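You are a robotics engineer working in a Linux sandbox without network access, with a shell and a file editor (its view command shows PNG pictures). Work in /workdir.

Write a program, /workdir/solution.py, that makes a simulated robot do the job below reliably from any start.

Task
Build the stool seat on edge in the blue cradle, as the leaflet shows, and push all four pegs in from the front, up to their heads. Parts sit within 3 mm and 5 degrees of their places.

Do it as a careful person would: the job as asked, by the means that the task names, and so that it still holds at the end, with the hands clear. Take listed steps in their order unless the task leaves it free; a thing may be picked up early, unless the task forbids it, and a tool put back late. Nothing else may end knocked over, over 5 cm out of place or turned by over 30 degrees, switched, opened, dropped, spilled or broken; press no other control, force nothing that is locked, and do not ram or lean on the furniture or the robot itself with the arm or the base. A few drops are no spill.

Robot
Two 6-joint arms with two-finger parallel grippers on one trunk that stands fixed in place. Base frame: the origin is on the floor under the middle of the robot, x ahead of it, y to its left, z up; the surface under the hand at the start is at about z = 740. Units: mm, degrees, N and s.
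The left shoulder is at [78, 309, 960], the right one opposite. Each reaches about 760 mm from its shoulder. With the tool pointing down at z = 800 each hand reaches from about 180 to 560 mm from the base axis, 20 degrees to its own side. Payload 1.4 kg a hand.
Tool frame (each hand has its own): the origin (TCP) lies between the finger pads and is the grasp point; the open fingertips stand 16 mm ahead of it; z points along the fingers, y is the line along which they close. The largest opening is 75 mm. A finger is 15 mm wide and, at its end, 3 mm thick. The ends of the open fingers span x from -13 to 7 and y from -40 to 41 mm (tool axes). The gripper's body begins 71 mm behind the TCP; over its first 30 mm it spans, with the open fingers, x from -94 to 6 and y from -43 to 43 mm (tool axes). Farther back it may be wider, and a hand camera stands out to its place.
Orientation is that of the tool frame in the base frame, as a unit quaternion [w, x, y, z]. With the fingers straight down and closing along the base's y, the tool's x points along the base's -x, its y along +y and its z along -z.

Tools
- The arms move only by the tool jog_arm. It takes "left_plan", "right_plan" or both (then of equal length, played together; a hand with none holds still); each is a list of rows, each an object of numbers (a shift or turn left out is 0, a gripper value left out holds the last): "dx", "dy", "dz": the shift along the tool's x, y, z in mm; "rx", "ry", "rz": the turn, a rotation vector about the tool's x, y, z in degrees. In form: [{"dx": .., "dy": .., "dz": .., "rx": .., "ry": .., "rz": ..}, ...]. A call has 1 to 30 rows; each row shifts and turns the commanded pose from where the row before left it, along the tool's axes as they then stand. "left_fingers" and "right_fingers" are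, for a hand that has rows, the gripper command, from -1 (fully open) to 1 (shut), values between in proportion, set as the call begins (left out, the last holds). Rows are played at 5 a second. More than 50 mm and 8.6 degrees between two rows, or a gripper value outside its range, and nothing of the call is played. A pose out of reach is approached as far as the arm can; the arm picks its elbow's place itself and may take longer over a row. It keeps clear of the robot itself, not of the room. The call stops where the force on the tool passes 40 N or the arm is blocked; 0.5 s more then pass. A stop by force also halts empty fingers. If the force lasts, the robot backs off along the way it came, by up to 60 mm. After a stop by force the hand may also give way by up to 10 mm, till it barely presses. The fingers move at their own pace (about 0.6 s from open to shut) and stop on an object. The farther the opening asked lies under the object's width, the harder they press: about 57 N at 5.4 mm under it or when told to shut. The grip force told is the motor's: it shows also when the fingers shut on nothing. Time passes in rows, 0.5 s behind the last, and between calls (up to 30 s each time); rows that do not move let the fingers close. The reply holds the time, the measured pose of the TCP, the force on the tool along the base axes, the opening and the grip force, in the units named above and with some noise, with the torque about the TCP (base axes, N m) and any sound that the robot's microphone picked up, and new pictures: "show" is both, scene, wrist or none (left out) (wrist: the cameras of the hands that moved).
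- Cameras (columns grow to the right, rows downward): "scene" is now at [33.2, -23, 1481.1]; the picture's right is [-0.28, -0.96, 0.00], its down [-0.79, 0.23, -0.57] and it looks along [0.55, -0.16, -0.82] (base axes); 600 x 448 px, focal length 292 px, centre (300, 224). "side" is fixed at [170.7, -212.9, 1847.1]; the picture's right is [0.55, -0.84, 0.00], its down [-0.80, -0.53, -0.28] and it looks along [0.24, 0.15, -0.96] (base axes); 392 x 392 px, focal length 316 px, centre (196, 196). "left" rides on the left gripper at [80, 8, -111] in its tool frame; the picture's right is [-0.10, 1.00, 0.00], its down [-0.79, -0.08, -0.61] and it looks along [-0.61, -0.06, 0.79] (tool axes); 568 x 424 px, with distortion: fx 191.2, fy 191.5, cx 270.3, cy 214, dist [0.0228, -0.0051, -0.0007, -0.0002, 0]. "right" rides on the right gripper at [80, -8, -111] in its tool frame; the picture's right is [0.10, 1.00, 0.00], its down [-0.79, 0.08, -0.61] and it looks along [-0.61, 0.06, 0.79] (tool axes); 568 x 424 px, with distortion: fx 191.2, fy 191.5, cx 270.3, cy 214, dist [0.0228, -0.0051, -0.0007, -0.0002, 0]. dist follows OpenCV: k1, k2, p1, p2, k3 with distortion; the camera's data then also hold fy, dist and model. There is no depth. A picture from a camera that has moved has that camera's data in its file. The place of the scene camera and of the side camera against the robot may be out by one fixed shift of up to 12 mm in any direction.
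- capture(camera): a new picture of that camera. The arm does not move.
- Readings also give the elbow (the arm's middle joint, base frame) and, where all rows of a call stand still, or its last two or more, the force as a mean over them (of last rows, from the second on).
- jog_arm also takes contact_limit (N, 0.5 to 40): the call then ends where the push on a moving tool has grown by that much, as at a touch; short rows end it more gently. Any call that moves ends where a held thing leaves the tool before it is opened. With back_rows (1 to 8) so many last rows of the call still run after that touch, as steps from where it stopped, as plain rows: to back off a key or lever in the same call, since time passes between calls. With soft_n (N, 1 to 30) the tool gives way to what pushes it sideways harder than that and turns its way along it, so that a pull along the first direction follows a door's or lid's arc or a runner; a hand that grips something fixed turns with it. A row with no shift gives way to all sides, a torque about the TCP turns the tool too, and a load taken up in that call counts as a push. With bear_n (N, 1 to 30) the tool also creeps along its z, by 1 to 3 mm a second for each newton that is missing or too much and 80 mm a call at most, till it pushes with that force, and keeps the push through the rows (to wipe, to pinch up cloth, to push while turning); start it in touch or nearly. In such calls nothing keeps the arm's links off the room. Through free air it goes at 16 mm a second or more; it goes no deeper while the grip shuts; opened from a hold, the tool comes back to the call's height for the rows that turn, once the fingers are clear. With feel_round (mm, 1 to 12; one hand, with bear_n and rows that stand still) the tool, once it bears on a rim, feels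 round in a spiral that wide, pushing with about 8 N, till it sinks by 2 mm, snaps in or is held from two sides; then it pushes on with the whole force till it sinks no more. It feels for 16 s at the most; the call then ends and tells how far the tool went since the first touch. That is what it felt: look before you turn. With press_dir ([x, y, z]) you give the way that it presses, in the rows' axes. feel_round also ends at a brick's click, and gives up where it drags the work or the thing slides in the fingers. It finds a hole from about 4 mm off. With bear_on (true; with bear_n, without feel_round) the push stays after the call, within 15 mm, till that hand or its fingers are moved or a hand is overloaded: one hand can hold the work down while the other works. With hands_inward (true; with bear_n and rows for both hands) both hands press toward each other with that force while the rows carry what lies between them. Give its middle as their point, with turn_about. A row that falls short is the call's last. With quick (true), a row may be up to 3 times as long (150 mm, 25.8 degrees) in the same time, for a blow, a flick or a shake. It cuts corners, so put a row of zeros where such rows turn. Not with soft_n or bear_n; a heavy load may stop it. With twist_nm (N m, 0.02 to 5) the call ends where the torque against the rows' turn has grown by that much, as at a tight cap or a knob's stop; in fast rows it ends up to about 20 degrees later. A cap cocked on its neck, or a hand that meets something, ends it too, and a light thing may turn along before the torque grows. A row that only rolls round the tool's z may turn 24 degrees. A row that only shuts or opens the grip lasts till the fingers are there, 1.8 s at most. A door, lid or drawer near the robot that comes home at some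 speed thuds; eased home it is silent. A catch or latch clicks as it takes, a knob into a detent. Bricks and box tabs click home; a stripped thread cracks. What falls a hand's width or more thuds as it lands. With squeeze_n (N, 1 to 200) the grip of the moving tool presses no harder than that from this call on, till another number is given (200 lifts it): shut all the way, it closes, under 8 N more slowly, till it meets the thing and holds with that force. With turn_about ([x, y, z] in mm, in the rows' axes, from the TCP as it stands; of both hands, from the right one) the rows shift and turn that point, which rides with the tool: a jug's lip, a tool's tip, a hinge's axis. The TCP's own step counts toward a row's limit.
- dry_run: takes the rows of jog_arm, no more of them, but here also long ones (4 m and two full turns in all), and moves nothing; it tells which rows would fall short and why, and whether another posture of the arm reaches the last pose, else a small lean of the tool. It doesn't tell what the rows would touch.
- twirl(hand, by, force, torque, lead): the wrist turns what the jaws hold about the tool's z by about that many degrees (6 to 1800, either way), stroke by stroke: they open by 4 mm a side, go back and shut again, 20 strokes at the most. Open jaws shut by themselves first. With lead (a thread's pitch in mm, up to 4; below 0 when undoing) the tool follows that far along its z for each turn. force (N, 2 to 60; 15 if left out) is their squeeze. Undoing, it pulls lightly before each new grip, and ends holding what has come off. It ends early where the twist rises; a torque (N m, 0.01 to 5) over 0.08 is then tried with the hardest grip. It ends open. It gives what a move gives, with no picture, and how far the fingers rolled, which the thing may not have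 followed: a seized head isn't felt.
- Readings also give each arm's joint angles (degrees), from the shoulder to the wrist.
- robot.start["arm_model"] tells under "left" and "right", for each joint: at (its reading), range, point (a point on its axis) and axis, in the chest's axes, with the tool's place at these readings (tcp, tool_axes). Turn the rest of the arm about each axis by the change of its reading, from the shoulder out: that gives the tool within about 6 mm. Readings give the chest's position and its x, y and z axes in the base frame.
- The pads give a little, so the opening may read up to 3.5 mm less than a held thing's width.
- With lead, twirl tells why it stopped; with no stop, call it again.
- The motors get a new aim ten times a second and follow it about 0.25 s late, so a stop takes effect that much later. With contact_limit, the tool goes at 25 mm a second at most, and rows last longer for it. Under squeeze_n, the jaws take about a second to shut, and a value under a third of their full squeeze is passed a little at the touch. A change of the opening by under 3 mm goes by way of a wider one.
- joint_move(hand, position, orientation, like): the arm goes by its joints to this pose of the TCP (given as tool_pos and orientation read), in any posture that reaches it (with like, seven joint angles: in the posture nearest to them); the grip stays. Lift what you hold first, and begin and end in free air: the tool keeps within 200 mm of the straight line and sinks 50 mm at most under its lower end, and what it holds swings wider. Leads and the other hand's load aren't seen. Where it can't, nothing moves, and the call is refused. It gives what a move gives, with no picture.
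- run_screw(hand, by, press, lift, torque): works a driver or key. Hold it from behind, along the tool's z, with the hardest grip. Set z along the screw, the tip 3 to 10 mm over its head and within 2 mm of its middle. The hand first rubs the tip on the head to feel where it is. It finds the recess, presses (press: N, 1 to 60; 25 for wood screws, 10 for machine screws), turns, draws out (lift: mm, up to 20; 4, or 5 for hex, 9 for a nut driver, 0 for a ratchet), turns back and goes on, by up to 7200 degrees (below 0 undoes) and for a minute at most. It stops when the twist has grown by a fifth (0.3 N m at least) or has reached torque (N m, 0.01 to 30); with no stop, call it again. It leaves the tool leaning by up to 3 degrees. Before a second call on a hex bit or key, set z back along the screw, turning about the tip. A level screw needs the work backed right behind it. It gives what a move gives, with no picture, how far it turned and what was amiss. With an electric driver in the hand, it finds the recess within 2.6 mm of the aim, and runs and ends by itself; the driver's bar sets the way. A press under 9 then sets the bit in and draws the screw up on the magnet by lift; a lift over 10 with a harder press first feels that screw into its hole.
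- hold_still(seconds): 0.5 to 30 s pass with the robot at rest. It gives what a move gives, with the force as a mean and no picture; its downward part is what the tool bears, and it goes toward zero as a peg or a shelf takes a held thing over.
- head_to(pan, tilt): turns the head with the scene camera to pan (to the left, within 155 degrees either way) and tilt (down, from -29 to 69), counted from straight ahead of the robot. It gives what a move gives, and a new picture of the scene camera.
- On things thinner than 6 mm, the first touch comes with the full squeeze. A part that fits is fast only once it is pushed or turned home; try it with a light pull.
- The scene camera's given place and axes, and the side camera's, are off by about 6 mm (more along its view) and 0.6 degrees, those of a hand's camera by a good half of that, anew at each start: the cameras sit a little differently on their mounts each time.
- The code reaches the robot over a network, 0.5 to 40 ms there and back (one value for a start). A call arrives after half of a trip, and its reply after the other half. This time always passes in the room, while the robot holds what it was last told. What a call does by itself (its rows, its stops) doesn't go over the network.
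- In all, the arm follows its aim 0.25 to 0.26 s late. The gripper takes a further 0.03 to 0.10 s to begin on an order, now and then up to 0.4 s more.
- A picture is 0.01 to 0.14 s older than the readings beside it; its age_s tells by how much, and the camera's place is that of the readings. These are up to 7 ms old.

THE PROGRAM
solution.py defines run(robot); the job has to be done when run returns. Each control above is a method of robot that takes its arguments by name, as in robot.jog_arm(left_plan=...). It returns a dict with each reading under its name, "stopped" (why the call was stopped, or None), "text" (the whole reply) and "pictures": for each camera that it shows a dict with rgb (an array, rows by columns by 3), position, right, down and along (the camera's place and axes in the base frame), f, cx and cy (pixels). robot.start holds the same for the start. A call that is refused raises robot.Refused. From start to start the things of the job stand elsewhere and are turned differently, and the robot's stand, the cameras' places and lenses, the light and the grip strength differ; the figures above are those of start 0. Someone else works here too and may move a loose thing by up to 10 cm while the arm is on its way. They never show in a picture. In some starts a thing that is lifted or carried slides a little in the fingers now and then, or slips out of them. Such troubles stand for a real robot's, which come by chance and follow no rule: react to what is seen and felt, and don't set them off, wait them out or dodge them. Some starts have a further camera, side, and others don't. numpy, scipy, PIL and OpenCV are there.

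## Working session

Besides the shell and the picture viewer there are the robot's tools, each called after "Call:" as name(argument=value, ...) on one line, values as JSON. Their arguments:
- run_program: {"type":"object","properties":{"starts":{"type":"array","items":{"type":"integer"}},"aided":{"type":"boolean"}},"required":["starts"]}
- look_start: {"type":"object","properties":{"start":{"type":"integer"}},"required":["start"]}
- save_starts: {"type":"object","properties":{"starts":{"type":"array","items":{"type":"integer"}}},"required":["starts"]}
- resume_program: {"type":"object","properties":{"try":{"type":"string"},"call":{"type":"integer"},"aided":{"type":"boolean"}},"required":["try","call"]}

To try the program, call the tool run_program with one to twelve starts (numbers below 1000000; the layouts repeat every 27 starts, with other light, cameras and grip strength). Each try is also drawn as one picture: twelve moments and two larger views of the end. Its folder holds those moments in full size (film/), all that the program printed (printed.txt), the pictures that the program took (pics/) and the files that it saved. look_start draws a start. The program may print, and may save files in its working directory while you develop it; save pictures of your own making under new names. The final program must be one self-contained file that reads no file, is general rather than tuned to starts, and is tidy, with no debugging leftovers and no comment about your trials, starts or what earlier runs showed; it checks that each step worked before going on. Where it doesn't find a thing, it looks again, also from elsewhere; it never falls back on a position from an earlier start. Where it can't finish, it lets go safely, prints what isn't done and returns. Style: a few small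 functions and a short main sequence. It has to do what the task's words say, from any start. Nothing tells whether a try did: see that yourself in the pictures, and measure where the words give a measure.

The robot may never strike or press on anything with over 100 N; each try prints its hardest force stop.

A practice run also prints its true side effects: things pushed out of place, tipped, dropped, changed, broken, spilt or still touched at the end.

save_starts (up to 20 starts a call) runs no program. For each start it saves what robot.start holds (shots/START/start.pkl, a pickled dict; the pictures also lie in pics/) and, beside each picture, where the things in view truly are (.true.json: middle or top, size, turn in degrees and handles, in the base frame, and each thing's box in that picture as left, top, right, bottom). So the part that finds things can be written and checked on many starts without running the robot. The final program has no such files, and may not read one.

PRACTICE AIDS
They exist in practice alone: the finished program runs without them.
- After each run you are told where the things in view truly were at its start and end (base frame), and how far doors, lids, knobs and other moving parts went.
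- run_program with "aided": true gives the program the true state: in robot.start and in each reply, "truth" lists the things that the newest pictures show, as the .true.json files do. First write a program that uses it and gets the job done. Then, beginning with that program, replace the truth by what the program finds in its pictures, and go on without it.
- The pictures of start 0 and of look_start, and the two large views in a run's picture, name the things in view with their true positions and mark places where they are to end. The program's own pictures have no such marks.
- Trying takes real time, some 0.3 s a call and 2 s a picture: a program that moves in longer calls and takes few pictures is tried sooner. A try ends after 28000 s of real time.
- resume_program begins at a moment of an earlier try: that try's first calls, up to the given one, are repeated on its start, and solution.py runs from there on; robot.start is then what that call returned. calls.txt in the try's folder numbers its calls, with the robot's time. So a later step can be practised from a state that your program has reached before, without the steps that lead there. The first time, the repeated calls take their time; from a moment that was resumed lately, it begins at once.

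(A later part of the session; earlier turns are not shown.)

```bash
cd /workdir && cat src/c_*.py src/d_*.py
```

```text
# ---------------------------------------------------------------- fitting models to pictures

def sharpened(image):
    """The picture, crisped up as far as it takes to give all cameras about the same sharpness."""
    def slopes(picture, blur):
        return np.hypot(*np.gradient(cv2.GaussianBlur(picture.mean(2), (0, 0), blur)))

    detail, broad, fine = image - cv2.GaussianBlur(image, (0, 0), 1.3), slopes(image, 2), slopes(image, .5)
    edges = (broad > np.percentile(broad, 95)) & (fine >= .9 * cv2.dilate(fine, np.ones((3, 3))))
    return (image + float(np.clip(2.4 * (2.8 - np.median(fine[edges] / broad[edges])), 0, 2.5)) * detail).clip(0)


class View:
    """A picture, its camera's pose T and the bodies that are known to block its sight."""

    def __init__(self, picture):
        self.image = sharpened(picture['rgb'].astype(np.float32) / 255)
        self.raw = picture['rgb']  #dbg
        axes = np.column_stack([picture[key] for key in ('right', 'down', 'along')])
        self.T = pose(picture['position'], Rotation.from_matrix(axes).as_matrix())
        self.focal = np.array([picture['f'], picture.get('fy', picture['f'])])
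        self.centre = np.array([picture['cx'], picture['cy']])
        self.distortion = picture.get('dist', [0] * 5)
        self.blockers, self.sightings = [], None

    def project(self, points):
        p = apply(inv(self.T), points)
        depth = np.maximum(p[..., 2], 1e-3)
        x, y = p[..., 0] / depth, p[..., 1] / depth
        k1, k2, p1, p2, k3 = self.distortion
        r = np.minimum(x * x + y * y, 4.5)
        g = 1 + r * (k1 + r * (k2 + r * k3))
        return np.stack([x * g + 2 * p1 * x * y + p2 * (r + 2 * x * x),
                         y * g + 2 * p2 * x * y + p1 * (r + 2 * y * y)], -1) * self.focal + self.centre

    def rays(self, pixels):
        flat = ((pixels - self.centre) / self.focal)[:, None]
        flat = cv2.undistortPoints(flat, np.eye(3), np.array(self.distortion, float))[:, 0]
        return np.c_[flat, np.ones(len(flat))] @ self.T[:3, :3].T

    def grain(self):
        """Per pixel a complex number: twice the direction of the edge there, and up to 1 for its clearness."""
        smooth = cv2.GaussianBlur(self.image, (0, 0), .7)
        down, right = np.gradient(smooth - .5 * smooth.mean(2, keepdims=True), axis=(0, 1))
        field = gaussian_filter(((down - 1j * right) ** 2).sum(2) / (smooth.mean(2) + .05) ** 2, .9)
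        return field / (np.abs(field) + .002)

    def tint(self):
        """Per pixel the logarithms of red over green, of green over blue, and of green."""
        return np.log(cv2.GaussianBlur(self.image, (0, 0), 1) + .002) @ [[1, 0, 0], [-1, 1, 1], [0, -1, 0]]

    def at(self, field, pixels):
        column, row = np.moveaxis(np.rint(pixels * self.frames(pixels)[..., None]).astype(int), -1, 0)
        return field[row, column]

    def frames(self, pixels):
        return ((pixels > 3) & (pixels < np.array(self.image.shape[1::-1]) - 4)).all(-1)


def hidden(eye, points, bodies):
    """Which of the points the bodies hide from the eye."""
    result = np.zeros(len(points), bool)
    for shape, T in bodies:
        back = inv(T)
        result[~result] = shape.hides(apply(back, eye), apply(back, points[~result]))
    return result


def outline(view, bodies, others):
    """The bodies' visible edge points, with their pixels, normals in the picture and weights."""
    eye, found = view.T[:3, 3], []
    for number, (shape, T) in enumerate(bodies):
        facing = shape.faces @ np.r_[apply(inv(T), eye), 1] > 0
        keep = facing.any(1) & ~(facing.all(1) & shape.blunt)
        found.append((apply(T, shape.points[keep]), shape.steps[keep] @ T[:3, :3].T, shape.edge[keep] + 1000 * number))
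    points, steps, edge = map(np.concatenate, zip(*found))
    seen = view.frames(view.project(points))
    seen[seen] = ~hidden(eye, points[seen], [*bodies, *others, *view.blockers])
    points, steps, edge = points[seen], steps[seen], edge[seen]
    pixels = view.project(points)
    along = view.project(points + steps / 2) - view.project(points - steps / 2)
    length = norm(along, axis=1) + 1e-9
    normals, weights = along[:, ::-1] * [-1, 1] / length[:, None], np.minimum(length / 3, 1.3)
    a, b = cKDTree(pixels).query_pairs(4, output_type='ndarray').T
    blurred = ((edge[a] != edge[b]) & (np.abs((normals[a] * normals[b]).sum(1)) > .8)
               & (np.abs(((pixels[a] - pixels[b]) * normals[a]).sum(1)) < 2.2))
    weights[np.r_[a[blurred], b[blurred]]] *= .25
    return points, pixels, normals, weights


def nearest_edges(view, pixels, normals, reach):
    """For each half-pixel offset along each normal: the nearest edge in the picture and its strength."""
    offsets = np.arange(-reach - 1.5, reach + 1.6, .5)
    profile = 0
    for aside in (-1.2, 0, 1.2):
        spots = (pixels + aside * normals[:, ::-1] * [-1, 1])[:, None] + offsets[:, None] * normals[:, None]
        profile += cv2.remap(view.image, spots.astype(np.float32), None, cv2.INTER_CUBIC,
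                             borderMode=cv2.BORDER_REPLICATE) / 3
    change = profile[:, 4:] - profile[:, :-4]
    slope = norm(change - .5 * change.mean(2, keepdims=True), axis=2)
    a, b, c, offsets = slope[:, :-2], slope[:, 1:-1], slope[:, 2:], offsets[3:-3]
    contrast = 14.3 * b / (profile[:, 3:-3].mean(2) + .05)
    peak = (b >= a) & (b > c) & (contrast > .3)
    place = np.where(peak, offsets + .25 * (a - c) / np.minimum(a - 2 * b + c, -1e-9), 1e3)
    strength = np.where(peak, contrast ** 2 / (contrast ** 2 + 1), 0)
    rows, index = np.arange(len(pixels))[:, None], np.arange(len(offsets))
    below = np.maximum.accumulate(np.where(peak, index, 0), 1)
    above = np.minimum.accumulate(np.where(peak, index, index[-1])[:, ::-1], 1)[:, ::-1]
    pull = [strength[rows, i] / (1 + (place[rows, i] - offsets) ** 2) for i in (below, above)]
    best = np.where(pull[0] > pull[1], below, above)
    return place[rows, best], strength[rows, best]


class Fit:
    """The motion that lays bodies on their edges in a view, given its covariance in some frame.

    move: that motion, in the world; twist and cov: the same in the frame, and what is left unsure;
    weight: how much edge should be visible; quality: the share of it that was found.
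    """

    def __init__(self, view, bodies, frame, cov, others=(), guesses=200, start=0):
        basis, u = np.linalg.cholesky(cov), np.zeros(6) + start
        self.quality, self.weight, information = 0, 0, np.eye(6)
        for count, scale in ((guesses, 1), (guesses // 5 + 1, .25), (1, 0), (1, 0)):
            move = frame @ twist(basis @ u) @ inv(frame)
            points, pixels, normals, weights = outline(view, [(s, move @ T) for s, T in bodies], others)
            if len(points) < 8:
                break
            self.weight = weights.sum()
            if count > 1 and len(points) > 400:
                some = RNG.choice(len(points), 400, replace=False)
                points, pixels, normals, weights = points[some], pixels[some], normals[some], weights[some]
            nudged = [view.project(points + .01 * (b[:3] + np.cross(np.radians(b[3:]), points)))
                      for b in (adjoint(shift(*(move @ frame)[:3, 3] - frame[:3, 3]) @ frame) @ basis).T]
            J = 100 * ((np.array(nudged) - pixels) * normals).sum(2).T
            tries = RNG.normal(size=(count, 6)) * scale * (np.arange(count) > 0)[:, None]
            reach = int(np.clip(4 + 2.5 * scale * np.percentile(norm(J, axis=1), 80), 4, 45))
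            u, self.quality, information = descend(u, tries, J, weights, *nearest_edges(view, pixels, normals, reach))
        self.twist, self.cov = basis @ u, basis @ inv(information) @ basis.T
        self.move = frame @ twist(self.twist) @ inv(frame)
        self.found = self.weight > 8 and self.quality > .5


def descend(u, tries, J, weights, place, strength):
    """Robust least squares from many starting points at once; gives the best of them."""
    rows, middle = np.arange(len(J)), place.shape[1] // 2
    JJ = (J[:, :, None] * J[:, None]).reshape(len(J), -1)
    for width in (4, 3, 2.5, 2, 1.5, 1.2, 1, .8, .8) if len(tries) > 1 else (.8, .7, .6, .6):
        offsets = tries @ J.T
        i = np.clip(np.rint(2 * offsets) + middle, 0, 2 * middle).astype(int)
        miss = place[rows, i] - offsets
        match = weights * strength[rows, i] / (1 + (miss / width) ** 2)
        w = match / (width ** 2 + miss ** 2)
        information = (w @ JJ).reshape(-1, 6, 6) + np.eye(6)
        tries = tries + solve(information, ((w * miss) @ J - tries - u)[..., None])[..., 0]
    best = np.argmax(match.sum(1) - .5 * ((tries + u) ** 2).sum(1))
    return u + tries[best], match[best].sum() / weights.sum(), information[best]


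# ---------------------------------------------------------------- the arms

OPEN, EMPTY = 75, 6  # the widest opening, and one that is narrower than any part
DRAG = np.array([.45, 1.8, 1., 1.5, 1.05, .9])  # how far each joint trails its aim, to begin with
SPRINGS = np.array([40, 40, 40, 5, 5, 5])  # the joints' stiffness in N m per radian
RUN_UP = .8  # a joint stops repeatably only after this much travel in one direction

# An arm's errors: per joint an offset, a backlash, a sag and a passing error; a shift of its base;
# a twist of its tool.
OFFSET, BACKLASH, SAG, PASSING, BASE, TOOL = (slice(a, b) for a, b in
                                              ((0, 6), (6, 12), (12, 18), (18, 24), (24, 27), (27, 33)))
ERROR_SIZES = np.r_[[1.5, 2, 2, 2.5, 2, 3], [.25] * 6, [.7] * 6, [.1, .12, .12, .25, .25, .25], [8] * 3, [1] * 3, [.4] * 3]


def finger_points():
    points = []
    for z in (16, 11, 5, -2, -10, -20, -31, -43, -55, -68):
        x0, x1, thick = (np.interp(-z, -FINGER_SECTIONS[:, 0], column) for column in FINGER_SECTIONS.T[1:])
        points += [(x, y, z) for x in np.linspace(x0, x1, int((x1 - x0) / 11) + 2) for y in (0, thick)]
    return np.array(points)


# The hand as balls (x, y, z, radius): palm, motor and the camera's rod.
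FINGER_POINTS = finger_points()
HAND_BALLS = np.array([(x, y, -86, 18) for x in (-80, -56, -32, -8) for y in (-30, -10, 10, 30)]
                      + [(-44, 0, -120, 35), (-44, 0, -155, 38), (10, 0, -130, 14), (35, 0, -130, 14),
                         (60, 0, -125, 14)])


def hand_bodies(T, width):
    return [(PALM, T), *((finger, T @ shift(y=s * width / 2)) for s, finger in zip(SIDES, FINGERS))]


def with_radius(points, radius):
    return np.c_[points, np.full(len(points), radius)]


def eased(path):
    """The path without its first point, and slowing down at its end."""
    path = list(path)
    for k in range(2):
        if np.abs(path[-1] - path[-2]).max() > .6:
            path.insert(-1, .3 * path[-2] + .7 * path[-1])
    return path[1:]


class Arm:
    """One arm. Joint angles q and poses are true ones, as far as its errors have been learned."""

    def __init__(self, robot, name):
        self.robot, self.name = robot, name
        start, model = robot.start, robot.start['arm_model'][name]
        chest = pose(start['chest position'], Rotation.from_matrix(np.transpose(start['chest axes'])).as_matrix())
        self.used = np.diff(model['range'])[:, 0] > 0
        self.zero, self.limits, pivots, axes = (np.array(model[key])[self.used] for key in ('at', 'range', 'point', 'axis'))
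        self.pivots, self.axes = apply(chest, pivots), axes @ chest[:3, :3].T / norm(axes, axis=1)[:, None]
        self.screws = np.zeros((6, 4, 4))
        self.screws[:, :3, :3] = np.cross(np.eye(3), self.axes[:, None])
        self.screws[:, :3, 3] = np.cross(self.pivots, self.axes)
        self.rest = chest @ pose(model['tcp'], Rotation.from_matrix(np.transpose(model['tool_axes'])).as_matrix())
        self.errors, self.cov = np.zeros(len(ERROR_SIZES)), np.diag(ERROR_SIZES ** 2)
        self.side, self.bias, self.drag = np.zeros(6), np.zeros(6), DRAG.copy()
        self.read(start)
        self.aim = self.reading.copy()
        self.mount = inv(self.chain(self.reading)[0]) @ View(start['pictures'][name]).T
        self.held, self.grip, self.grip_cov = None, EYE, None  # the part in the hand, and its pose in the tool's axes
        self.way_out = None  # the shift that takes the hand clear of what it works on

    def chain(self, q):
        """The tool's pose, the joints' pivots, and the tool's twist (own axes) per degree of each joint."""
        angles = np.radians(q - self.zero)[:, None, None]
        turns = EYE + np.sin(angles) * self.screws + (1 - np.cos(angles)) * (self.screws @ self.screws)
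        links = np.array(list(itertools.accumulate(turns, np.matmul)))
        T = links[-1] @ self.rest
        pivots = (links[:, :3, :3] @ self.pivots[..., None])[..., 0] + links[:, :3, 3]
        axes = (links[:, :3, :3] @ self.axes[..., None])[..., 0] @ T[:3, :3]
        return T, pivots, np.hstack([np.radians(np.cross(axes, (T[:3, 3] - pivots) @ T[:3, :3])), axes]).T

    def invert(self, goal, q):
        """The joint angles nearest to q for that pose of the bare chain, and by how much they miss it."""
        scale = np.array([1, 1, 1, 3, 3, 3])
        for _ in range(25):
            T, _, J = self.chain(q)
            step = inv(T) @ goal
            miss = np.r_[step[:3, 3], np.degrees(cv2.Rodrigues(step[:3, :3])[0][:, 0])] * scale
            J = J * scale[:, None]
            change = solve(J.T @ J + .01 * np.eye(6), J.T @ miss)
            before, q = q, np.clip(q + change / max(1, np.abs(change).max() / 25), *self.limits.T)
            if np.abs(q - before).max() < 1e-3:
                break
        return q, norm(miss)

    def read(self, reply):
        w, *xyz = reply[self.name + '_orientation']
        T = pose(reply[self.name + '_tool_pos'], Rotation.from_quat([*xyz, w]).as_matrix())
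        self.reading = self.invert(T, np.array(reply[self.name + '_joint angles'])[self.used])[0]
        self.width = reply[self.name + '_width']

    def error_terms(self, q):
        """The matrix that turns the error parameters into errors of the joint angles."""
        T, _, J = self.chain(q)
        load = T[2, :3] @ (J[:3] + np.radians(np.cross(J[3:].T, [-40, 0, -90])).T) / 5
        return np.hstack([np.eye(6), np.diag(self.side), np.diag(load), np.eye(6), np.zeros((6, 9))])

    @property
    def q(self):
        return self.reading + self.error_terms(self.reading) @ self.errors

    def place(self, q):
        return shift(*self.errors[BASE]) @ self.chain(q)[0] @ twist(self.errors[TOOL])

    @property
    def T(self):
        return self.place(self.q)

    def reach(self, T, near=None):
        """The joint angles for a pose of the tool, or None where it is out of reach."""
        goal = shift(*-self.errors[BASE]) @ T @ inv(twist(self.errors[TOOL]))
        if near is None:
            wrist, rest = (apply(P, (-44, 0, -170)) - self.pivots[0] for P in (goal, self.rest))
            swing = np.degrees(np.arctan2(wrist[1], wrist[0]) - np.arctan2(rest[1], rest[0]))
            near = np.r_[self.zero[0] + swing * self.axes[0, 2], 20, 80, 20, 90, 0]
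        q, miss = self.invert(goal, near)
        return q if miss < .3 and self.leeway(q) > 0 else None

    def leeway(self, q):
        """How far the joints are from the ends of their useful ranges."""
        return min((q - self.limits[:, 0]).min(), (self.limits[:, 1] - q).min()) - 2.5

    def sensitivity(self):
        """The tool's twist per unit of each error parameter."""
        T, _, J = self.chain(self.q)
        H = J @ self.error_terms(self.reading)
        H[:3, BASE], H[:, TOOL] = T[:3, :3].T, np.eye(6)
        return H

    def doubt(self):
        H = self.sensitivity()
        return H @ self.cov @ H.T

    def calibrate(self, fit):
        """Takes in a fit of fixed things that was made in the tool's frame with self.doubt()."""
        doubt = self.doubt()
        gain = self.cov @ self.sensitivity().T @ inv(doubt)
        self.errors += gain @ untwist(inv(twist(fit.twist)))
        self.cov -= gain @ (doubt - fit.cov) @ gain.T

    def forget(self, share):
        """Lets the passing errors fade by that share."""
        keep = np.ones(len(self.errors))
        keep[PASSING] = 1 - share
        self.errors *= keep
        self.cov = self.cov * keep * keep[:, None] + np.diag((1 - keep ** 2) * ERROR_SIZES ** 2)

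    def hand_balls(self, width, T, fine=False):
        """The hand at pose T as balls (x, y, z, radius)."""
        points = np.vstack([(FINGER_POINTS + (0, width / 2, 0)) * (1, s, 1) for s in SIDES])
        fingers = with_radius(points, 0) if fine else with_radius(points[::5], 6)
        balls = np.vstack([fingers, HAND_BALLS, [*self.mount[:3, 3] + (3, 0, -6), 20]])
        return np.c_[apply(T, balls[:, :3]), balls[:, 3]]

    def balls(self, q, width=None, load=True, fine=False):
        """The arm from the elbow on, its hand and its load as balls."""
        T, pivots = self.place(q), self.chain(q)[1] + self.errors[BASE]
        balls = [self.hand_balls(self.width if width is None else width, T, fine),
                 with_radius(np.vstack([np.linspace(pivots[2], pivots[3], 6), pivots[4]]), 48)]
        if load and self.held:
            balls.append(with_radius(apply(T @ self.grip, self.held.shape.points[::5 if fine else 20]), 0))
        return np.vstack(balls)

    def play(self, aims, **options):
        """Sends the motors through these joint aims."""
        poses, rows = [self.chain(self.aim)[0]], []
        for a, b in zip([self.aim, *aims], aims):
            step = untwist(inv(poses[-1]) @ self.chain(b)[0])
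            count = int(max(norm(step[:3]) / 45, norm(step[3:]) / 7.5)) + 1
            poses += [self.chain(q)[0] for q in np.linspace(a, b, count + 1)[1:]]
        for a, b in zip(poses, poses[1:]):
            rows.append(dict(zip(('dx', 'dy', 'dz', 'rx', 'ry', 'rz'), untwist(inv(a) @ b).tolist())))
        for first in range(0, len(rows), 30):
            reply = self.robot.jog_arm(**{self.name + '_plan': rows[first:first + 30]}, **options)
            self.read(reply)
            if reply['stopped'] or any('out of reach' in key for key in reply):
                self.aim, self.bias, self.side = self.reading.copy(), np.zeros(6), np.zeros(6)
                raise Setback(f"the {self.name} arm stopped: {reply['stopped'] or 'out of reach'}")
        self.aim = aims[-1]
        if self.held and self.width < EMPTY:
            raise Setback(f'the {self.name} hand has lost its part')

    def follow(self, path, free=True):
        """Moves through true joint angles, leading each joint by its drag. In free air that is learned."""
        aims, last, run = [], self.q, np.zeros(6)
        path = eased([last, *path])
        for q in path:
            side = np.where(np.abs(q - last) > .05, np.sign(q - last), self.side)
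            run = np.where(side == self.side, run, 0) + np.abs(q - last)
            self.side, last = side, q
            aims.append(q - self.error_terms(q) @ self.errors + self.bias + side * self.drag)
        travel = np.abs(path[-1] - self.q).max()
        self.play(aims + aims[-1:])
        jlog(self, path, run, free)  #dbg
        if free:
            surprise = np.clip(self.aim - self.reading - self.bias - self.side * self.drag, -1.5, 1.5) * (run > .6)
            self.bias = np.clip(self.bias + .4 * surprise, -.5 * DRAG, .5 * DRAG)
            self.drag = np.clip(self.drag + .2 * surprise * self.side, .6 * DRAG, 1.4 * DRAG)
        self.forget(min(1, (.15 if free else .6) + travel / 20))

    def line(self, goal, step=12):
        """The joint path that takes the tool straight to the goal."""
        start, path = self.T, [self.q]
        change = untwist(inv(start) @ goal)
        count = int(max(norm(change[:3]) / step, norm(change[3:]) / 4)) + 1
        for k in range(count):
            path.append(self.reach(start @ twist(change * (k + 1) / count), path[-1]))
            if path[-1] is None:
                raise Setback(f'the {self.name} hand does not reach far enough')
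        return path[1:]

    def leave(self):
        """Takes the hand clear of what it works on, as far as it reaches."""
        offset, self.way_out = self.way_out, None
        for share in (1, .7, .4) if offset is not None else ():
            goal = shift(*share * offset) @ self.T
            if self.reach(goal, self.q) is not None:
                return self.follow(self.line(goal, 6), free=False)

    def settle(self, goal, way, back=8):
        """Stops exactly at the goal, each joint arriving as it would go on along the way."""
        start = self.line(shift(*-back * way) @ goal)
        end = self.reach(goal, start[-1])
        if end is None:
            raise Setback(f'the {self.name} hand does not reach far enough')
        step = end - start[-1]
        side = np.where((np.abs(step) > .1) | (self.side == 0), np.copysign(1, step), self.side)
        run_up = np.linspace(end - side * np.maximum(np.abs(step), RUN_UP), end, 5)
        self.follow([*start[:-1], run_up[0], run_up[0], *run_up])

    def shove(self, force):
        """Presses briefly with a force, leading each joint as far as its spring needs for that."""
        T, _, J = self.chain(self.q)
        lead = np.degrees(force @ T[:3, :3] @ np.degrees(J[:3]) / 1000 / SPRINGS)
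        self.play([np.clip(self.aim + share * lead, *(self.limits + (2, -2)).T) for share in (.3, .6, 1, 1, .6, .3, 0, 0)])
        self.forget(.8)

    def fingers(self, width):
        self.play([self.aim] * 4, **{self.name + '_fingers': float(np.clip(1 - 2 * width / OPEN, -1, 1))})
```

```bash
cd /workdir && cat src/e_*.py src/f_*.py src/g_*.py
```

```text
# ---------------------------------------------------------------- the stool

class Joint:
    """Where a part goes in the cradle, what it goes into, which way, how deep, and its leading points."""

    def __init__(self, name, shape, place, hosts, axis, depth, tips):
        self.name, self.shape, self.T, self.hosts = name, shape, shift(*place), hosts
        self.axis, self.depth, self.tips = np.array(axis, float), depth, np.array(tips, float)


HOME = 1.5  # a part that has less far to go than this is home
RAIL_TIPS = [(0, -PITCH - 15, -15), (0, PITCH + 15, -15)]
BOTTOM = Joint('bottom rail', RAIL, (0, 0, 48.5), [], -UP, 27, RAIL_TIPS)
SLATS = [Joint(f'{name} slat', SLAT, (0, y, 143.5), [BOTTOM], -UP, 29, [(0, -15, -109), (0, 15, -109)])
         for name, y in (('middle', 0), ('right', -PITCH), ('left', PITCH))]
TOP = Joint('top rail', RAIL, (0, 0, 238.5), SLATS, -UP, 29, RAIL_TIPS)
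PEGS = [Joint(f'{name} peg of the {hosts[0].name}', PEG, hosts[0].T[:3, 3] + (-11.3, y, 0), hosts, (1, 0, 0), 23.2, [(22.5, 0, 0)])
        for hosts in ([BOTTOM], [TOP, *SLATS]) for name, y in (('right', -PITCH), ('left', PITCH))]
JOINTS = [BOTTOM, *SLATS, TOP, *PEGS]


# ---------------------------------------------------------------- what stands on the bench

BOARD = 9  # the parts boards' height over the table


class Part:
    """A thing with its pose T in the world, and the covariance of that pose along the world's axes."""

    def __init__(self, shape, T, cov=None):
        self.shape, self.T, self.cov = shape, T, cov


class Bench:
    """The robot and all that is known of its workplace."""

    def __init__(self, robot):
        self.robot = robot
        self.arms = [Arm(robot, name) for name in ('left', 'right')]
        self.cradle, self.loose, self.sockets = None, [], []
        self.built = {}  # for each joint that holds its part: how far that still has to go in
        self.surveyed, self.setbacks = False, 0
        self.sway = EYE  # how the work has moved in the cradle

    def other(self, arm):
        return self.arms[arm is self.arms[0]]

    def seat(self, joint):
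        return self.sway @ self.cradle.T @ joint.T

    def way(self, joint):
        return self.seat(joint)[:3, :3] @ joint.axis

    def offset(self, joint, T):
        """How far a part at T still has to go in, and how far its leading points are off to the side."""
        off = apply(inv(self.seat(joint)) @ T, joint.tips) - joint.tips
        togo = -off @ joint.axis
        return togo.max(), np.abs(off + togo[:, None] * joint.axis).max()

    def bodies(self, things):
        return [(thing.shape, self.seat(thing) if thing in JOINTS else thing.T) for thing in things]

    def standing(self, *but):
        """The bodies of all things that stand on the bench."""
        return self.bodies(thing for thing in [self.cradle, *self.built, *self.loose, *self.sockets] if thing not in but)

    def loads(self):
        return [(arm.held.shape, arm.T @ arm.grip) for arm in self.arms if arm.held]

    def needs(self, shape):
        return any(joint.shape is shape and joint not in self.built for joint in JOINTS)

    def missing(self, shape):
        """How many parts of a shape are not accounted for."""
        known = [*self.built, *self.loose, *(arm.held for arm in self.arms if arm.held)]
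        return sum(joint.shape is shape for joint in JOINTS) - sum(thing.shape is shape for thing in known)

    def hands(self):
        return [body for arm in self.arms for body in hand_bodies(arm.T, arm.width)]

    def fit(self, view, things, frame, cov):
        """Fits some of the things, moved as one, to a view; from many starts if they may be far off."""
        starts = [0, *RNG.normal(size=(min(80, int(np.trace(cov[:3, :3]) / 15)), 6))] if self.cradle in things else [0]
        bodies, others = self.bodies(things), self.standing(*things) + self.loads()
        fit = max((Fit(view, bodies, frame, cov, others, start=start) for start in starts), key=lambda fit: fit.quality)
        note(view, 'fixed' if self.cradle in things else 'near' if things[0] in JOINTS else 'part', fit, [(s, fit.move @ T) for s, T in self.bodies(things)], self.standing(*things) + self.loads())  #dbg
        return fit

    def view(self, arm, steady=True):
        """A new picture from a hand's camera. The arm is calibrated on the cradle, and on the work if that is steady."""
        reply = self.robot.jog_arm(**{arm.name + '_plan': [{}]}, show='wrist')
        arm.read(reply)
        view = View(reply['pictures'][arm.name])
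        view.arm = arm  #dbg
        view.T, view.blockers = arm.T @ arm.mount, self.hands()
        fit = self.fit(view, [self.cradle, *(self.built if steady else ())], arm.T, arm.doubt())
        if fit.weight > 40 and fit.quality > (.5 if arm.errors.any() else .73):
            arm.calibrate(fit)
        view.T, view.blockers = arm.T @ arm.mount, self.hands()
        return view

    def refit(self, view, part):
        """Updates a part's pose from a view, if it shows there about where it is expected."""
        frame, doubt = shift(*part.T[:3, 3]), part.cov + spread(1, .4)
        depth = np.r_[(view.T - frame)[:3, 3], 0, 0, 0] * .8 / part.shape.size  # apparent size is a poor measure of it
        total = doubt + np.outer(depth, depth)
        fit, gain = self.fit(view, [part], frame, total), doubt @ inv(total)
        if fit.found:
            part.T = frame @ twist(gain @ fit.twist) @ inv(frame) @ part.T
            part.cov = doubt - gain @ (total - fit.cov) @ gain.T
        return fit.found


class Room:
    """The obstacles for one arm at one moment."""

    def __init__(self, bench, arm, more=(), floor=BOARD, but=(), alone=False, slack=0):
        self.arm, self.cradle = arm, bench.cradle.T
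        blocks = [(T, bounds) for shape, T in [*bench.standing(*but), *more] for bounds in shape.bounds]
        blocks += [(self.cradle, [(-2000, -2000, -500), (2000, 2000, floor)]),  # the table
                   (self.cradle, [(175, -230, 0), (900, 230, 290)]),  # the leaflet
                   (self.cradle, [(340, -2000, 0), (900, 2000, 2000)]),  # the wall
                   (EYE, [(-200, -400, 840), (140, 400, 930)]), (EYE, [(-200, -90, 840), (70, 90, 1600)])]  # the trunk
        self.frames = np.array([inv(T @ shift(*np.mean(bounds, 0))) for T, bounds in blocks])
        self.halves = np.array([np.ptp(bounds, axis=0) / 2 - slack for _, bounds in blocks])
        other = bench.other(arm)
        self.balls = None if alone else other.balls(other.q, load=other.held not in but)

    def gap(self, balls):
        """The least distance of the balls from the things."""
        local = np.abs(self.frames[:, :3, :3] @ balls[:, :3].T + self.frames[:, :3, 3:]) - self.halves[..., None]
        return (norm(local.clip(0), axis=1) + local.max(1).clip(None, 0) - balls[:, 3]).min()

    def clearance(self, q, width=None, load=True):
        gap = self.gap(self.arm.balls(q, width, load, fine=True))
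        if self.balls is None:
            return gap
        balls = self.arm.balls(q, width, load)
        apart = norm(balls[:, None, :3] - self.balls[:, :3], axis=2) - balls[:, 3:] - self.balls[:, 3]
        return min(gap, apart.min() - 10)

    def steps(self, a, b, length):
        ends = [self.arm.place(q)[:3, 3] for q in (a, (a + b) / 2, b)]
        count = int(max(norm(np.diff(ends, axis=0), axis=1).sum() / length, np.abs(b - a).max() * 6 / length)) + 1
        return np.linspace(a, b, count + 1)[1:]

    def route(self, goal, margin=25):
        """A free joint path to the goal; it may be tighter than the margin only near its ends."""
        start = self.arm.q
        ends = [(self.arm.place(q)[:3, 3], self.clearance(q) - 2) for q in (start, goal)]

        def free(a, b):
            for q in RNG.permutation(self.steps(a, b, 18)):
                here = self.arm.place(q)[:3, 3]
                if self.clearance(q) < min(margin, *(gap + .2 * norm(here - end) for end, gap in ends)):
                    return False
            return True

        if free(start, goal):
            return self.steps(start, goal, 35)
        trees = [[[start]], [[goal]]]
        for attempt in range(600):
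            via = start + (goal - start) * RNG.random() + RNG.normal(size=6) * min(40, 8 + attempt / 4) - (0, 8, 0, 0, 0, 0)
            if self.arm.leeway(via) < 0 or self.clearance(via) < margin:
                continue
            legs = [next((path + [via] for path in tree[:1] + sorted(tree[1:], key=lambda p: norm(p[-1] - via))[:2]
                          if free(path[-1], via)), None) for tree in trees]
            if all(legs):
                path = legs[0] + legs[1][-2::-1]
                return np.vstack([self.steps(a, b, 35) for a, b in zip(path, path[1:])])
            for tree, leg in zip(trees, legs):
                tree += [leg] if leg else []
        raise Setback(f'no free way for the {self.arm.name} hand')


def travel(bench, arm, goal):
    """Takes the tool to a pose, round all obstacles."""
    q = arm.reach(goal)
    if q is None:
        raise Setback(f'the {arm.name} hand does not reach far enough')
    arm.follow(Room(bench, arm).route(q))


# ---------------------------------------------------------------- finding things

TABLE = 740
# Each kind of part: what is seen of it at rest, and its pose over the surface.
RESTS = [(SLAT, STORED_SLAT, shift(z=110)), (SLAT, SLAT, shift(z=7) @ turn(y=90)),
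         (RAIL, RAIL, shift(z=15)), (RAIL, RAIL, shift(z=12) @ turn(y=90)), (PEG, PEG, shift(z=7))]
# The tint of each thing, and how much that varies with the light.
TINTS = {CRADLE: ((-.1, -.16, -.55), (.16, .16, .6)), RAIL: ((.12, .31, -.22), (.18, .2, .45)),
         SLAT: ((.15, .25, -.38), (.13, .16, .45)), PEG: ((.42, .52, -.55), (.18, .2, .55))}
TINTS[STORED_SLAT] = TINTS[SLAT]


def resemblance(view, shape, pixels, along, weights, inner):
    """How well outlines, lengthwise and crosswise alike, and the tint within them match the picture."""
    way = np.exp(2j * np.angle(along))
    share = .5 + .5 * np.cos(np.angle(way) - np.angle((weights * way).sum(-1, keepdims=True)))
    match = view.frames(pixels) * (view.at(view.grain, pixels) * way.conj()).real
    lengthwise, crosswise = ((w * match).sum(-1) / (w.sum(-1) + 1e-9) for w in (weights * share, weights * (1 - share)))
    tint, width = TINTS[shape]
    off = (((view.at(view.tint, inner) - tint) / width) ** 2).sum(-1)
    return np.sqrt(lengthwise.clip(0) * (crosswise + .1).clip(0) * (view.frames(inner) / (1 + off ** 3)).mean(-1))


def likeness(bench, view, part):
    """How much the view shows the part where it is thought to be; less if other things hide it."""
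    others, inner = bench.standing(part) + bench.loads(), apply(part.T, part.shape.core)
    _, pixels, normals, weights = outline(view, [(part.shape, part.T)], others)
    inner = inner[~hidden(view.T[:3, 3], inner, others + view.blockers)]
    if not len(inner):
        return 0
    return (len(inner) / len(part.shape.core)) ** .4 * resemblance(view, part.shape, pixels, normals @ (1j, -1), weights, view.project(inner))


def placed(points, places):
    """The points, laid down at each of some places (x, y, z, turn in radians)."""
    flat = points[..., :2] @ (1, 1j) * np.exp(1j * places[:, 3:]) + places[:, :1] + 1j * places[:, 1:2]
    return np.stack([flat.real, flat.imag, points[..., 2] + places[:, 2:3]], -1)


def guess_places(view, points, steps, levels, count=200000):
    """Places that put one of these level edge points on an edge in the picture."""
    eye, pixels = view.T[:3, 3], np.argwhere(np.abs(view.grain) > .4)[:, ::-1]
    along = np.exp(.5j * np.angle(view.at(view.grain, pixels)))
    i, k, z = RNG.integers(len(pixels), size=count), RNG.integers(len(points), size=count), RNG.choice(levels, count)
    a, b = ((eye[:2] + ray[:, :2] * ((points[k, 2] + z - eye[2]) / ray[:, 2].clip(None, -1e-3))[:, None]) @ (1, 1j)
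            for ray in (view.rays(pixels + step)[i] for step in (0, np.c_[along.real, along.imag])))
    yaw = np.angle((b - a) * RNG.choice(SIDES, count) / (steps[k, :2] @ (1, 1j)))
    flat = a - points[k, :2] @ (1, 1j) * np.exp(1j * yaw)
    return np.c_[flat.real, flat.imag, z, yaw]


def candidates(view, shape, rest, levels, possible):
    """The few poses in which a shape at rest looks most like something in the view."""
    points, steps, faces = apply(rest, shape.points), shape.steps @ rest[:3, :3].T, shape.faces @ inv(rest)

    def rate(places, some):
        eye = placed((view.T[:3, 3] - places[:, :3])[:, None], places * (0, 0, 0, -1))[:, 0]
        facing = (np.einsum('nk,sfk->nsf', eye, faces[some, :, :3]) + faces[some, :, 3] > 0).any(2)
        a, b, inner = (view.project(placed(p, places)) for p in (points[some], (points + steps)[some], apply(rest, shape.core)))
        return resemblance(view, shape, a, (b - a) @ (1, 1j), facing * norm(b - a, axis=2), inner)

    upper = (np.abs(steps[:, 2]) < .01) & (faces[..., 2] > .5).any(1)
    places = guess_places(view, points[upper], steps[upper], levels)
    places = places[possible(places[:, :3])][:40000]
    for samples, jitter in ((60, 4), (150, 2), (300, 0)):
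        some = RNG.choice(len(points), samples)
        scores = np.concatenate([rate(places[i:i + 4000], some) for i in range(0, len(places), 4000)] + [[]])
        places = places[np.argsort(-scores)[:(scores > .1).sum()]]
        places = places[np.sort(np.unique(places // (8, 8, 99, .3), axis=0, return_index=True)[1])][:250]
        places = np.vstack([places, *(places + jitter * RNG.normal(size=places.shape) * (1, 1, 0, 1 / shape.size)
                                      for _ in range(9 * (jitter > 0)))])
    apart = [p for i, p in enumerate(places) if (norm(places[:i, :2] - p[:2], axis=1) > 15).all()]
    return [shift(*p[:3]) @ turn(z=np.degrees(p[3])) @ rest for p in apart[:7]]


def resting(shape):
    """The covariance of the pose of a part that has only been glimpsed at rest."""
    return spread(5, 5, 4, *[1.5 if shape is RAIL else .7] * 2, 1.5 + 120 / shape.size)


def sightings(bench, view):
    """Whatever in a view might be a loose part."""
    def on_bench(points):
        x, y, z = apply(inv(bench.cradle.T), points).T
        over_cradle = (np.abs(x) < 70) & (np.abs(y) < 140)
        return (x > -200) & (x < np.where(np.abs(y) < 230, 170, 240)) & (np.abs(y) < 560) & ((z > BOARD + 5) == over_cradle)

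    found = [(view, kind, Part(shape, T, resting(shape))) for kind, shape, rest in RESTS if bench.needs(kind)
             and (kind is not PEG or view.T[2, 3] < TABLE + 550)
             for T in candidates(view, shape, rest, TABLE + np.array([BOARD, BOARD, 20]), on_bench)]
    for _, _, part in found:
        bench.refit(view, part)
    return found


def take_stock(bench, views):
    """Takes the likeliest sightings that don't overlap for the loose parts."""
    bench.sockets = [socket for socket in bench.sockets if all(norm((part.T - socket.T)[:3, 3]) > 25 for part in bench.loose)]
    bench.loose = []
    for view in views:
        view.sightings = view.sightings or sightings(bench, view)
    options = [option for view in views for option in view.sightings]
    while True:
        taken = bench.bodies([bench.cradle, *bench.built, *bench.loose])
        options = [(view, kind, part) for view, kind, part in options if bench.missing(kind) > 0
                   and not any(shape.holds(apply(inv(T) @ part.T, part.shape.core)).any() for shape, T in taken)]
        rated = [(likeness(bench, view, part), view, kind, part) for view, kind, part in options]
        best = least((-score - .2 * (part.shape is STORED_SLAT), view, kind, part) for score, view, kind, part in rated if score > .33)
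        if not best:
            return
        _, view, kind, part = best
        bench.loose.append(Part(kind, part.T, part.cov))
        bench.loose[-1].score = -best[0] - .2 * (part.shape is STORED_SLAT)  #dbg
        bench.refit(view, bench.loose[-1])
        if part.shape is STORED_SLAT:
            bench.sockets.append(Part(SOCKET, part.T))


# ---------------------------------------------------------------- choosing grasps

class Grasp:
    """A pose T of the tool in a part's axes, the width it holds and how little it is liked."""

    def __init__(self, T, width, cost):
        self.T, self.width, self.cost = T, width, cost


def leaning(back, up, lean):
    """The tool at a point of the x-z plane, closing along y, its fingers leaning from down toward +x."""
    return shift(-back, 0, up) @ turn(y=180 - lean)


GRASPS = {
    RAIL: [Grasp(side @ leaning(back, 21 - width / 2 - max(lean - 40, 0) / 10 if width > 24 else 5 - max(lean - 40, 0) / 10, lean), width,
                 abs(lean - 20) / 30 + abs(back - 5) / 30 + (width > 24))
           for side, width in ((turn(z=90), 24), (turn(y=90) @ turn(z=90), 30))
           for lean in (-20, 0, 20, 35, 48, 60, 70) for back in (-55, -20, 0, 20, 55)],
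    SLAT: [Grasp(leaning(back, up - 109, lean), 54, abs(lean - 68) / 10 + abs(up - 86) / 20 + abs(back - 4) / 5)
           for lean, up in ((68, 86), (63, 84), (68, 96), (74, 98)) for back in (4, 8, 12.5)],
    PEG: [Grasp(leaning(20.5, up, lean), 14, abs(lean - 45) / 8) for lean, up in ((45, 12), (38, 12.5), (52, 11))]
    + [Grasp(shift(x=-11.5) @ turn(z=heading) @ leaning(lean / 3.5, 12, lean), 14, 4) for heading, lean in ((0, 0), (0, 20), (180, 0), (180, 25), (180, 45))],
}


def way_in(part_T, grasp, shape):
    """The direction in which the open hand comes up to a part."""
    if shape is SLAT and abs(part_T[2, 2]) > .7:
        return (part_T @ grasp.T)[:3, 2]
    return -UP


def strain(room, T, offsets, width):
    """How awkward the tool's pose T is, together with these shifts of it; infinite where it can't be."""
    q, worst = None, 0
    for offset in [np.zeros(3), *offsets]:
        q = room.arm.reach(shift(*offset) @ T, q)
        gap = -1 if q is None else room.clearance(q, width, load=False)
        if gap < 0:
            return np.inf
        worst = max(worst, max(0, 25 - room.arm.leeway(q)) / 10 + max(0, 45 - q[2]) / 20 + max(0, 3 - gap) / 3)
    return worst


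def least(options):
    """The cheapest of some (cost, ...) options, or None if all are impossible."""
    best = min(options, key=lambda option: option[0], default=None)
    return best if best and best[0] < np.inf else None


def stand_off(room, T, way, back, width):
    """A free pose about so far before T along the way; where the wrist is cramped, one that is higher and steeper."""
    poses = [shift(*back * (raised * UP - share * way)) @ T @ turn(y=raised * back / 3)
             for share, raised in ((1, 0), (.7, 0), (.7, .5), (.5, 0), (.5, .5))]
    return next((P for P in poses if strain(room, P, [], width) < np.inf), None)


def picks(bench, part, arm, grasps):
    """For each grasp that can pick the part up: its strain and the fitting one of the part's like poses."""
    foot = apply(inv(bench.cradle.T) @ part.T, part.shape.points)[:, 2].min()
    room = Room(bench, arm, floor=min(BOARD, foot), alone=True)

    def effort(T, grasp):
        way = way_in(T, grasp, part.shape)
        cost = strain(room, T @ grasp.T, (-12 * way, 45 * UP), gape(grasp))
        return np.inf if cost < np.inf and stand_off(room, T @ grasp.T, way, 90, gape(grasp)) is None else cost

    found = {grasp: least((effort(T, grasp), T) for T in part.T @ SYMMETRIES[part.shape] if (T @ grasp.T)[2, 2] < -.15)
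             for grasp in grasps}
    return {grasp: best for grasp, best in found.items() if best}


def placings(bench, joint, arm, grasps, slack=0):
    """For each grasp that can put a part into the joint: its strain and the part's like pose there."""
    seat = bench.seat(joint)
    room = Room(bench, arm, more=[(joint.shape, seat)], floor=0, alone=True, slack=slack)
    back = -(joint.depth + 12) * bench.way(joint)
    found = {grasp: least((strain(room, seat @ S @ grasp.T, [back], grasp.width + 6), S)
                          for S in SYMMETRIES[joint.shape] if (seat @ S @ grasp.T)[2, 2] < -.15) for grasp in grasps}
    return {grasp: best for grasp, best in found.items() if best}


def costs(found):
    return {grasp: cost + grasp.cost for grasp, (cost, _) in found.items()}


def gape(grasp):
    return min(OPEN, max(48, grasp.width + 26))


def meeting(bench, shape, giver, gives, takes):
    """The best (cost, giver's grasp, taker's grasp, the part's pose, its like pose) for a hand-over."""
    options, taker = [], bench.other(giver)
    rooms = [Room(bench, arm, alone=True) for arm in (giver, taker)]
    pairs = [(gives[give] + takes[take], give, take, S) for give in gives for take in takes for S in SYMMETRIES[shape]
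             if hands_apart(giver, give.T, gape(give), taker, S @ take.T, gape(take))]
    for cost, give, take, S in sorted(pairs, key=lambda pair: pair[0])[:12]:
        for _ in range(40):
            pointing = turn(z=RNG.uniform(10, 70) * np.sign(-giver.pivots[0, 1])) @ turn(y=RNG.uniform(100, 170))
            T = shift(*RNG.uniform((330, -90, 960), (430, 90, 1100))) @ pointing @ turn(z=RNG.uniform(-120, 120)) @ inv(give.T)
            total = cost + strain(rooms[1], T @ S @ take.T, [-60 * (T @ S @ take.T)[:3, 2]], gape(take))
            if total < np.inf:
                options.append((total + strain(rooms[0], T @ give.T, [-50 * (T @ give.T)[:3, 2]], gape(give)), give, take, T, S))
    return least(options)


def hands_apart(a, A, width_a, b, B, width_b):
    """Whether two hands at these poses keep clear of each other."""
    one, two = a.hand_balls(width_a, A)[:, None], b.hand_balls(width_b, B)
    return (norm(one[..., :3] - two[:, :3], axis=2) - one[..., 3] - two[:, 3]).min() > 12


def vantage(bench, arm, points, sight, distance, more=()):
    """A tool pose from which the hand's camera has the points in plain view, about along the sight line."""
    spot, room, options = np.mean(points, 0), Room(bench, arm, more), []
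    heading = np.degrees(np.arctan2(*(spot - arm.pivots[0])[1::-1]))
    for _ in range(1500):
        R = turn(z=heading + RNG.normal() * 30) @ leaning(0, 0, RNG.uniform(-10, 100)) @ turn(z=RNG.normal() * 25)
        x, y, far = RNG.normal() * .3, RNG.uniform(-.7, -.1), RNG.uniform(1, 2)
        ray = (R @ arm.mount)[:3, :3] @ (x, y, 1) / norm((x, y, 1))
        T = shift(*spot - far * distance * ray - (R @ arm.mount)[:3, 3]) @ R
        options.append((4 * norm(ray - sight / norm(sight)) + 3 * (far - 1) + 1.5 * np.hypot(x, y + .35), T))
    other = bench.other(arm)
    blockers, best = bench.standing() + hand_bodies(other.T, other.width), (np.inf, None)
    for cost, T in sorted(options, key=lambda option: option[0]):
        if cost > best[0]:
            break
        q, camera = arm.reach(T), T @ arm.mount
        if q is not None and room.clearance(q, OPEN) > 20:
            x, y, z = apply(inv(camera), points).T
            lost = (np.abs(x) > 1.25 * z) | (np.abs(y) > z) | hidden(camera[:3, 3], points, blockers + hand_bodies(T, OPEN))
            best = least([best, (cost + strain(room, T, [], OPEN) + 6 * lost.mean(), T)]) or best
    return best[1]
```

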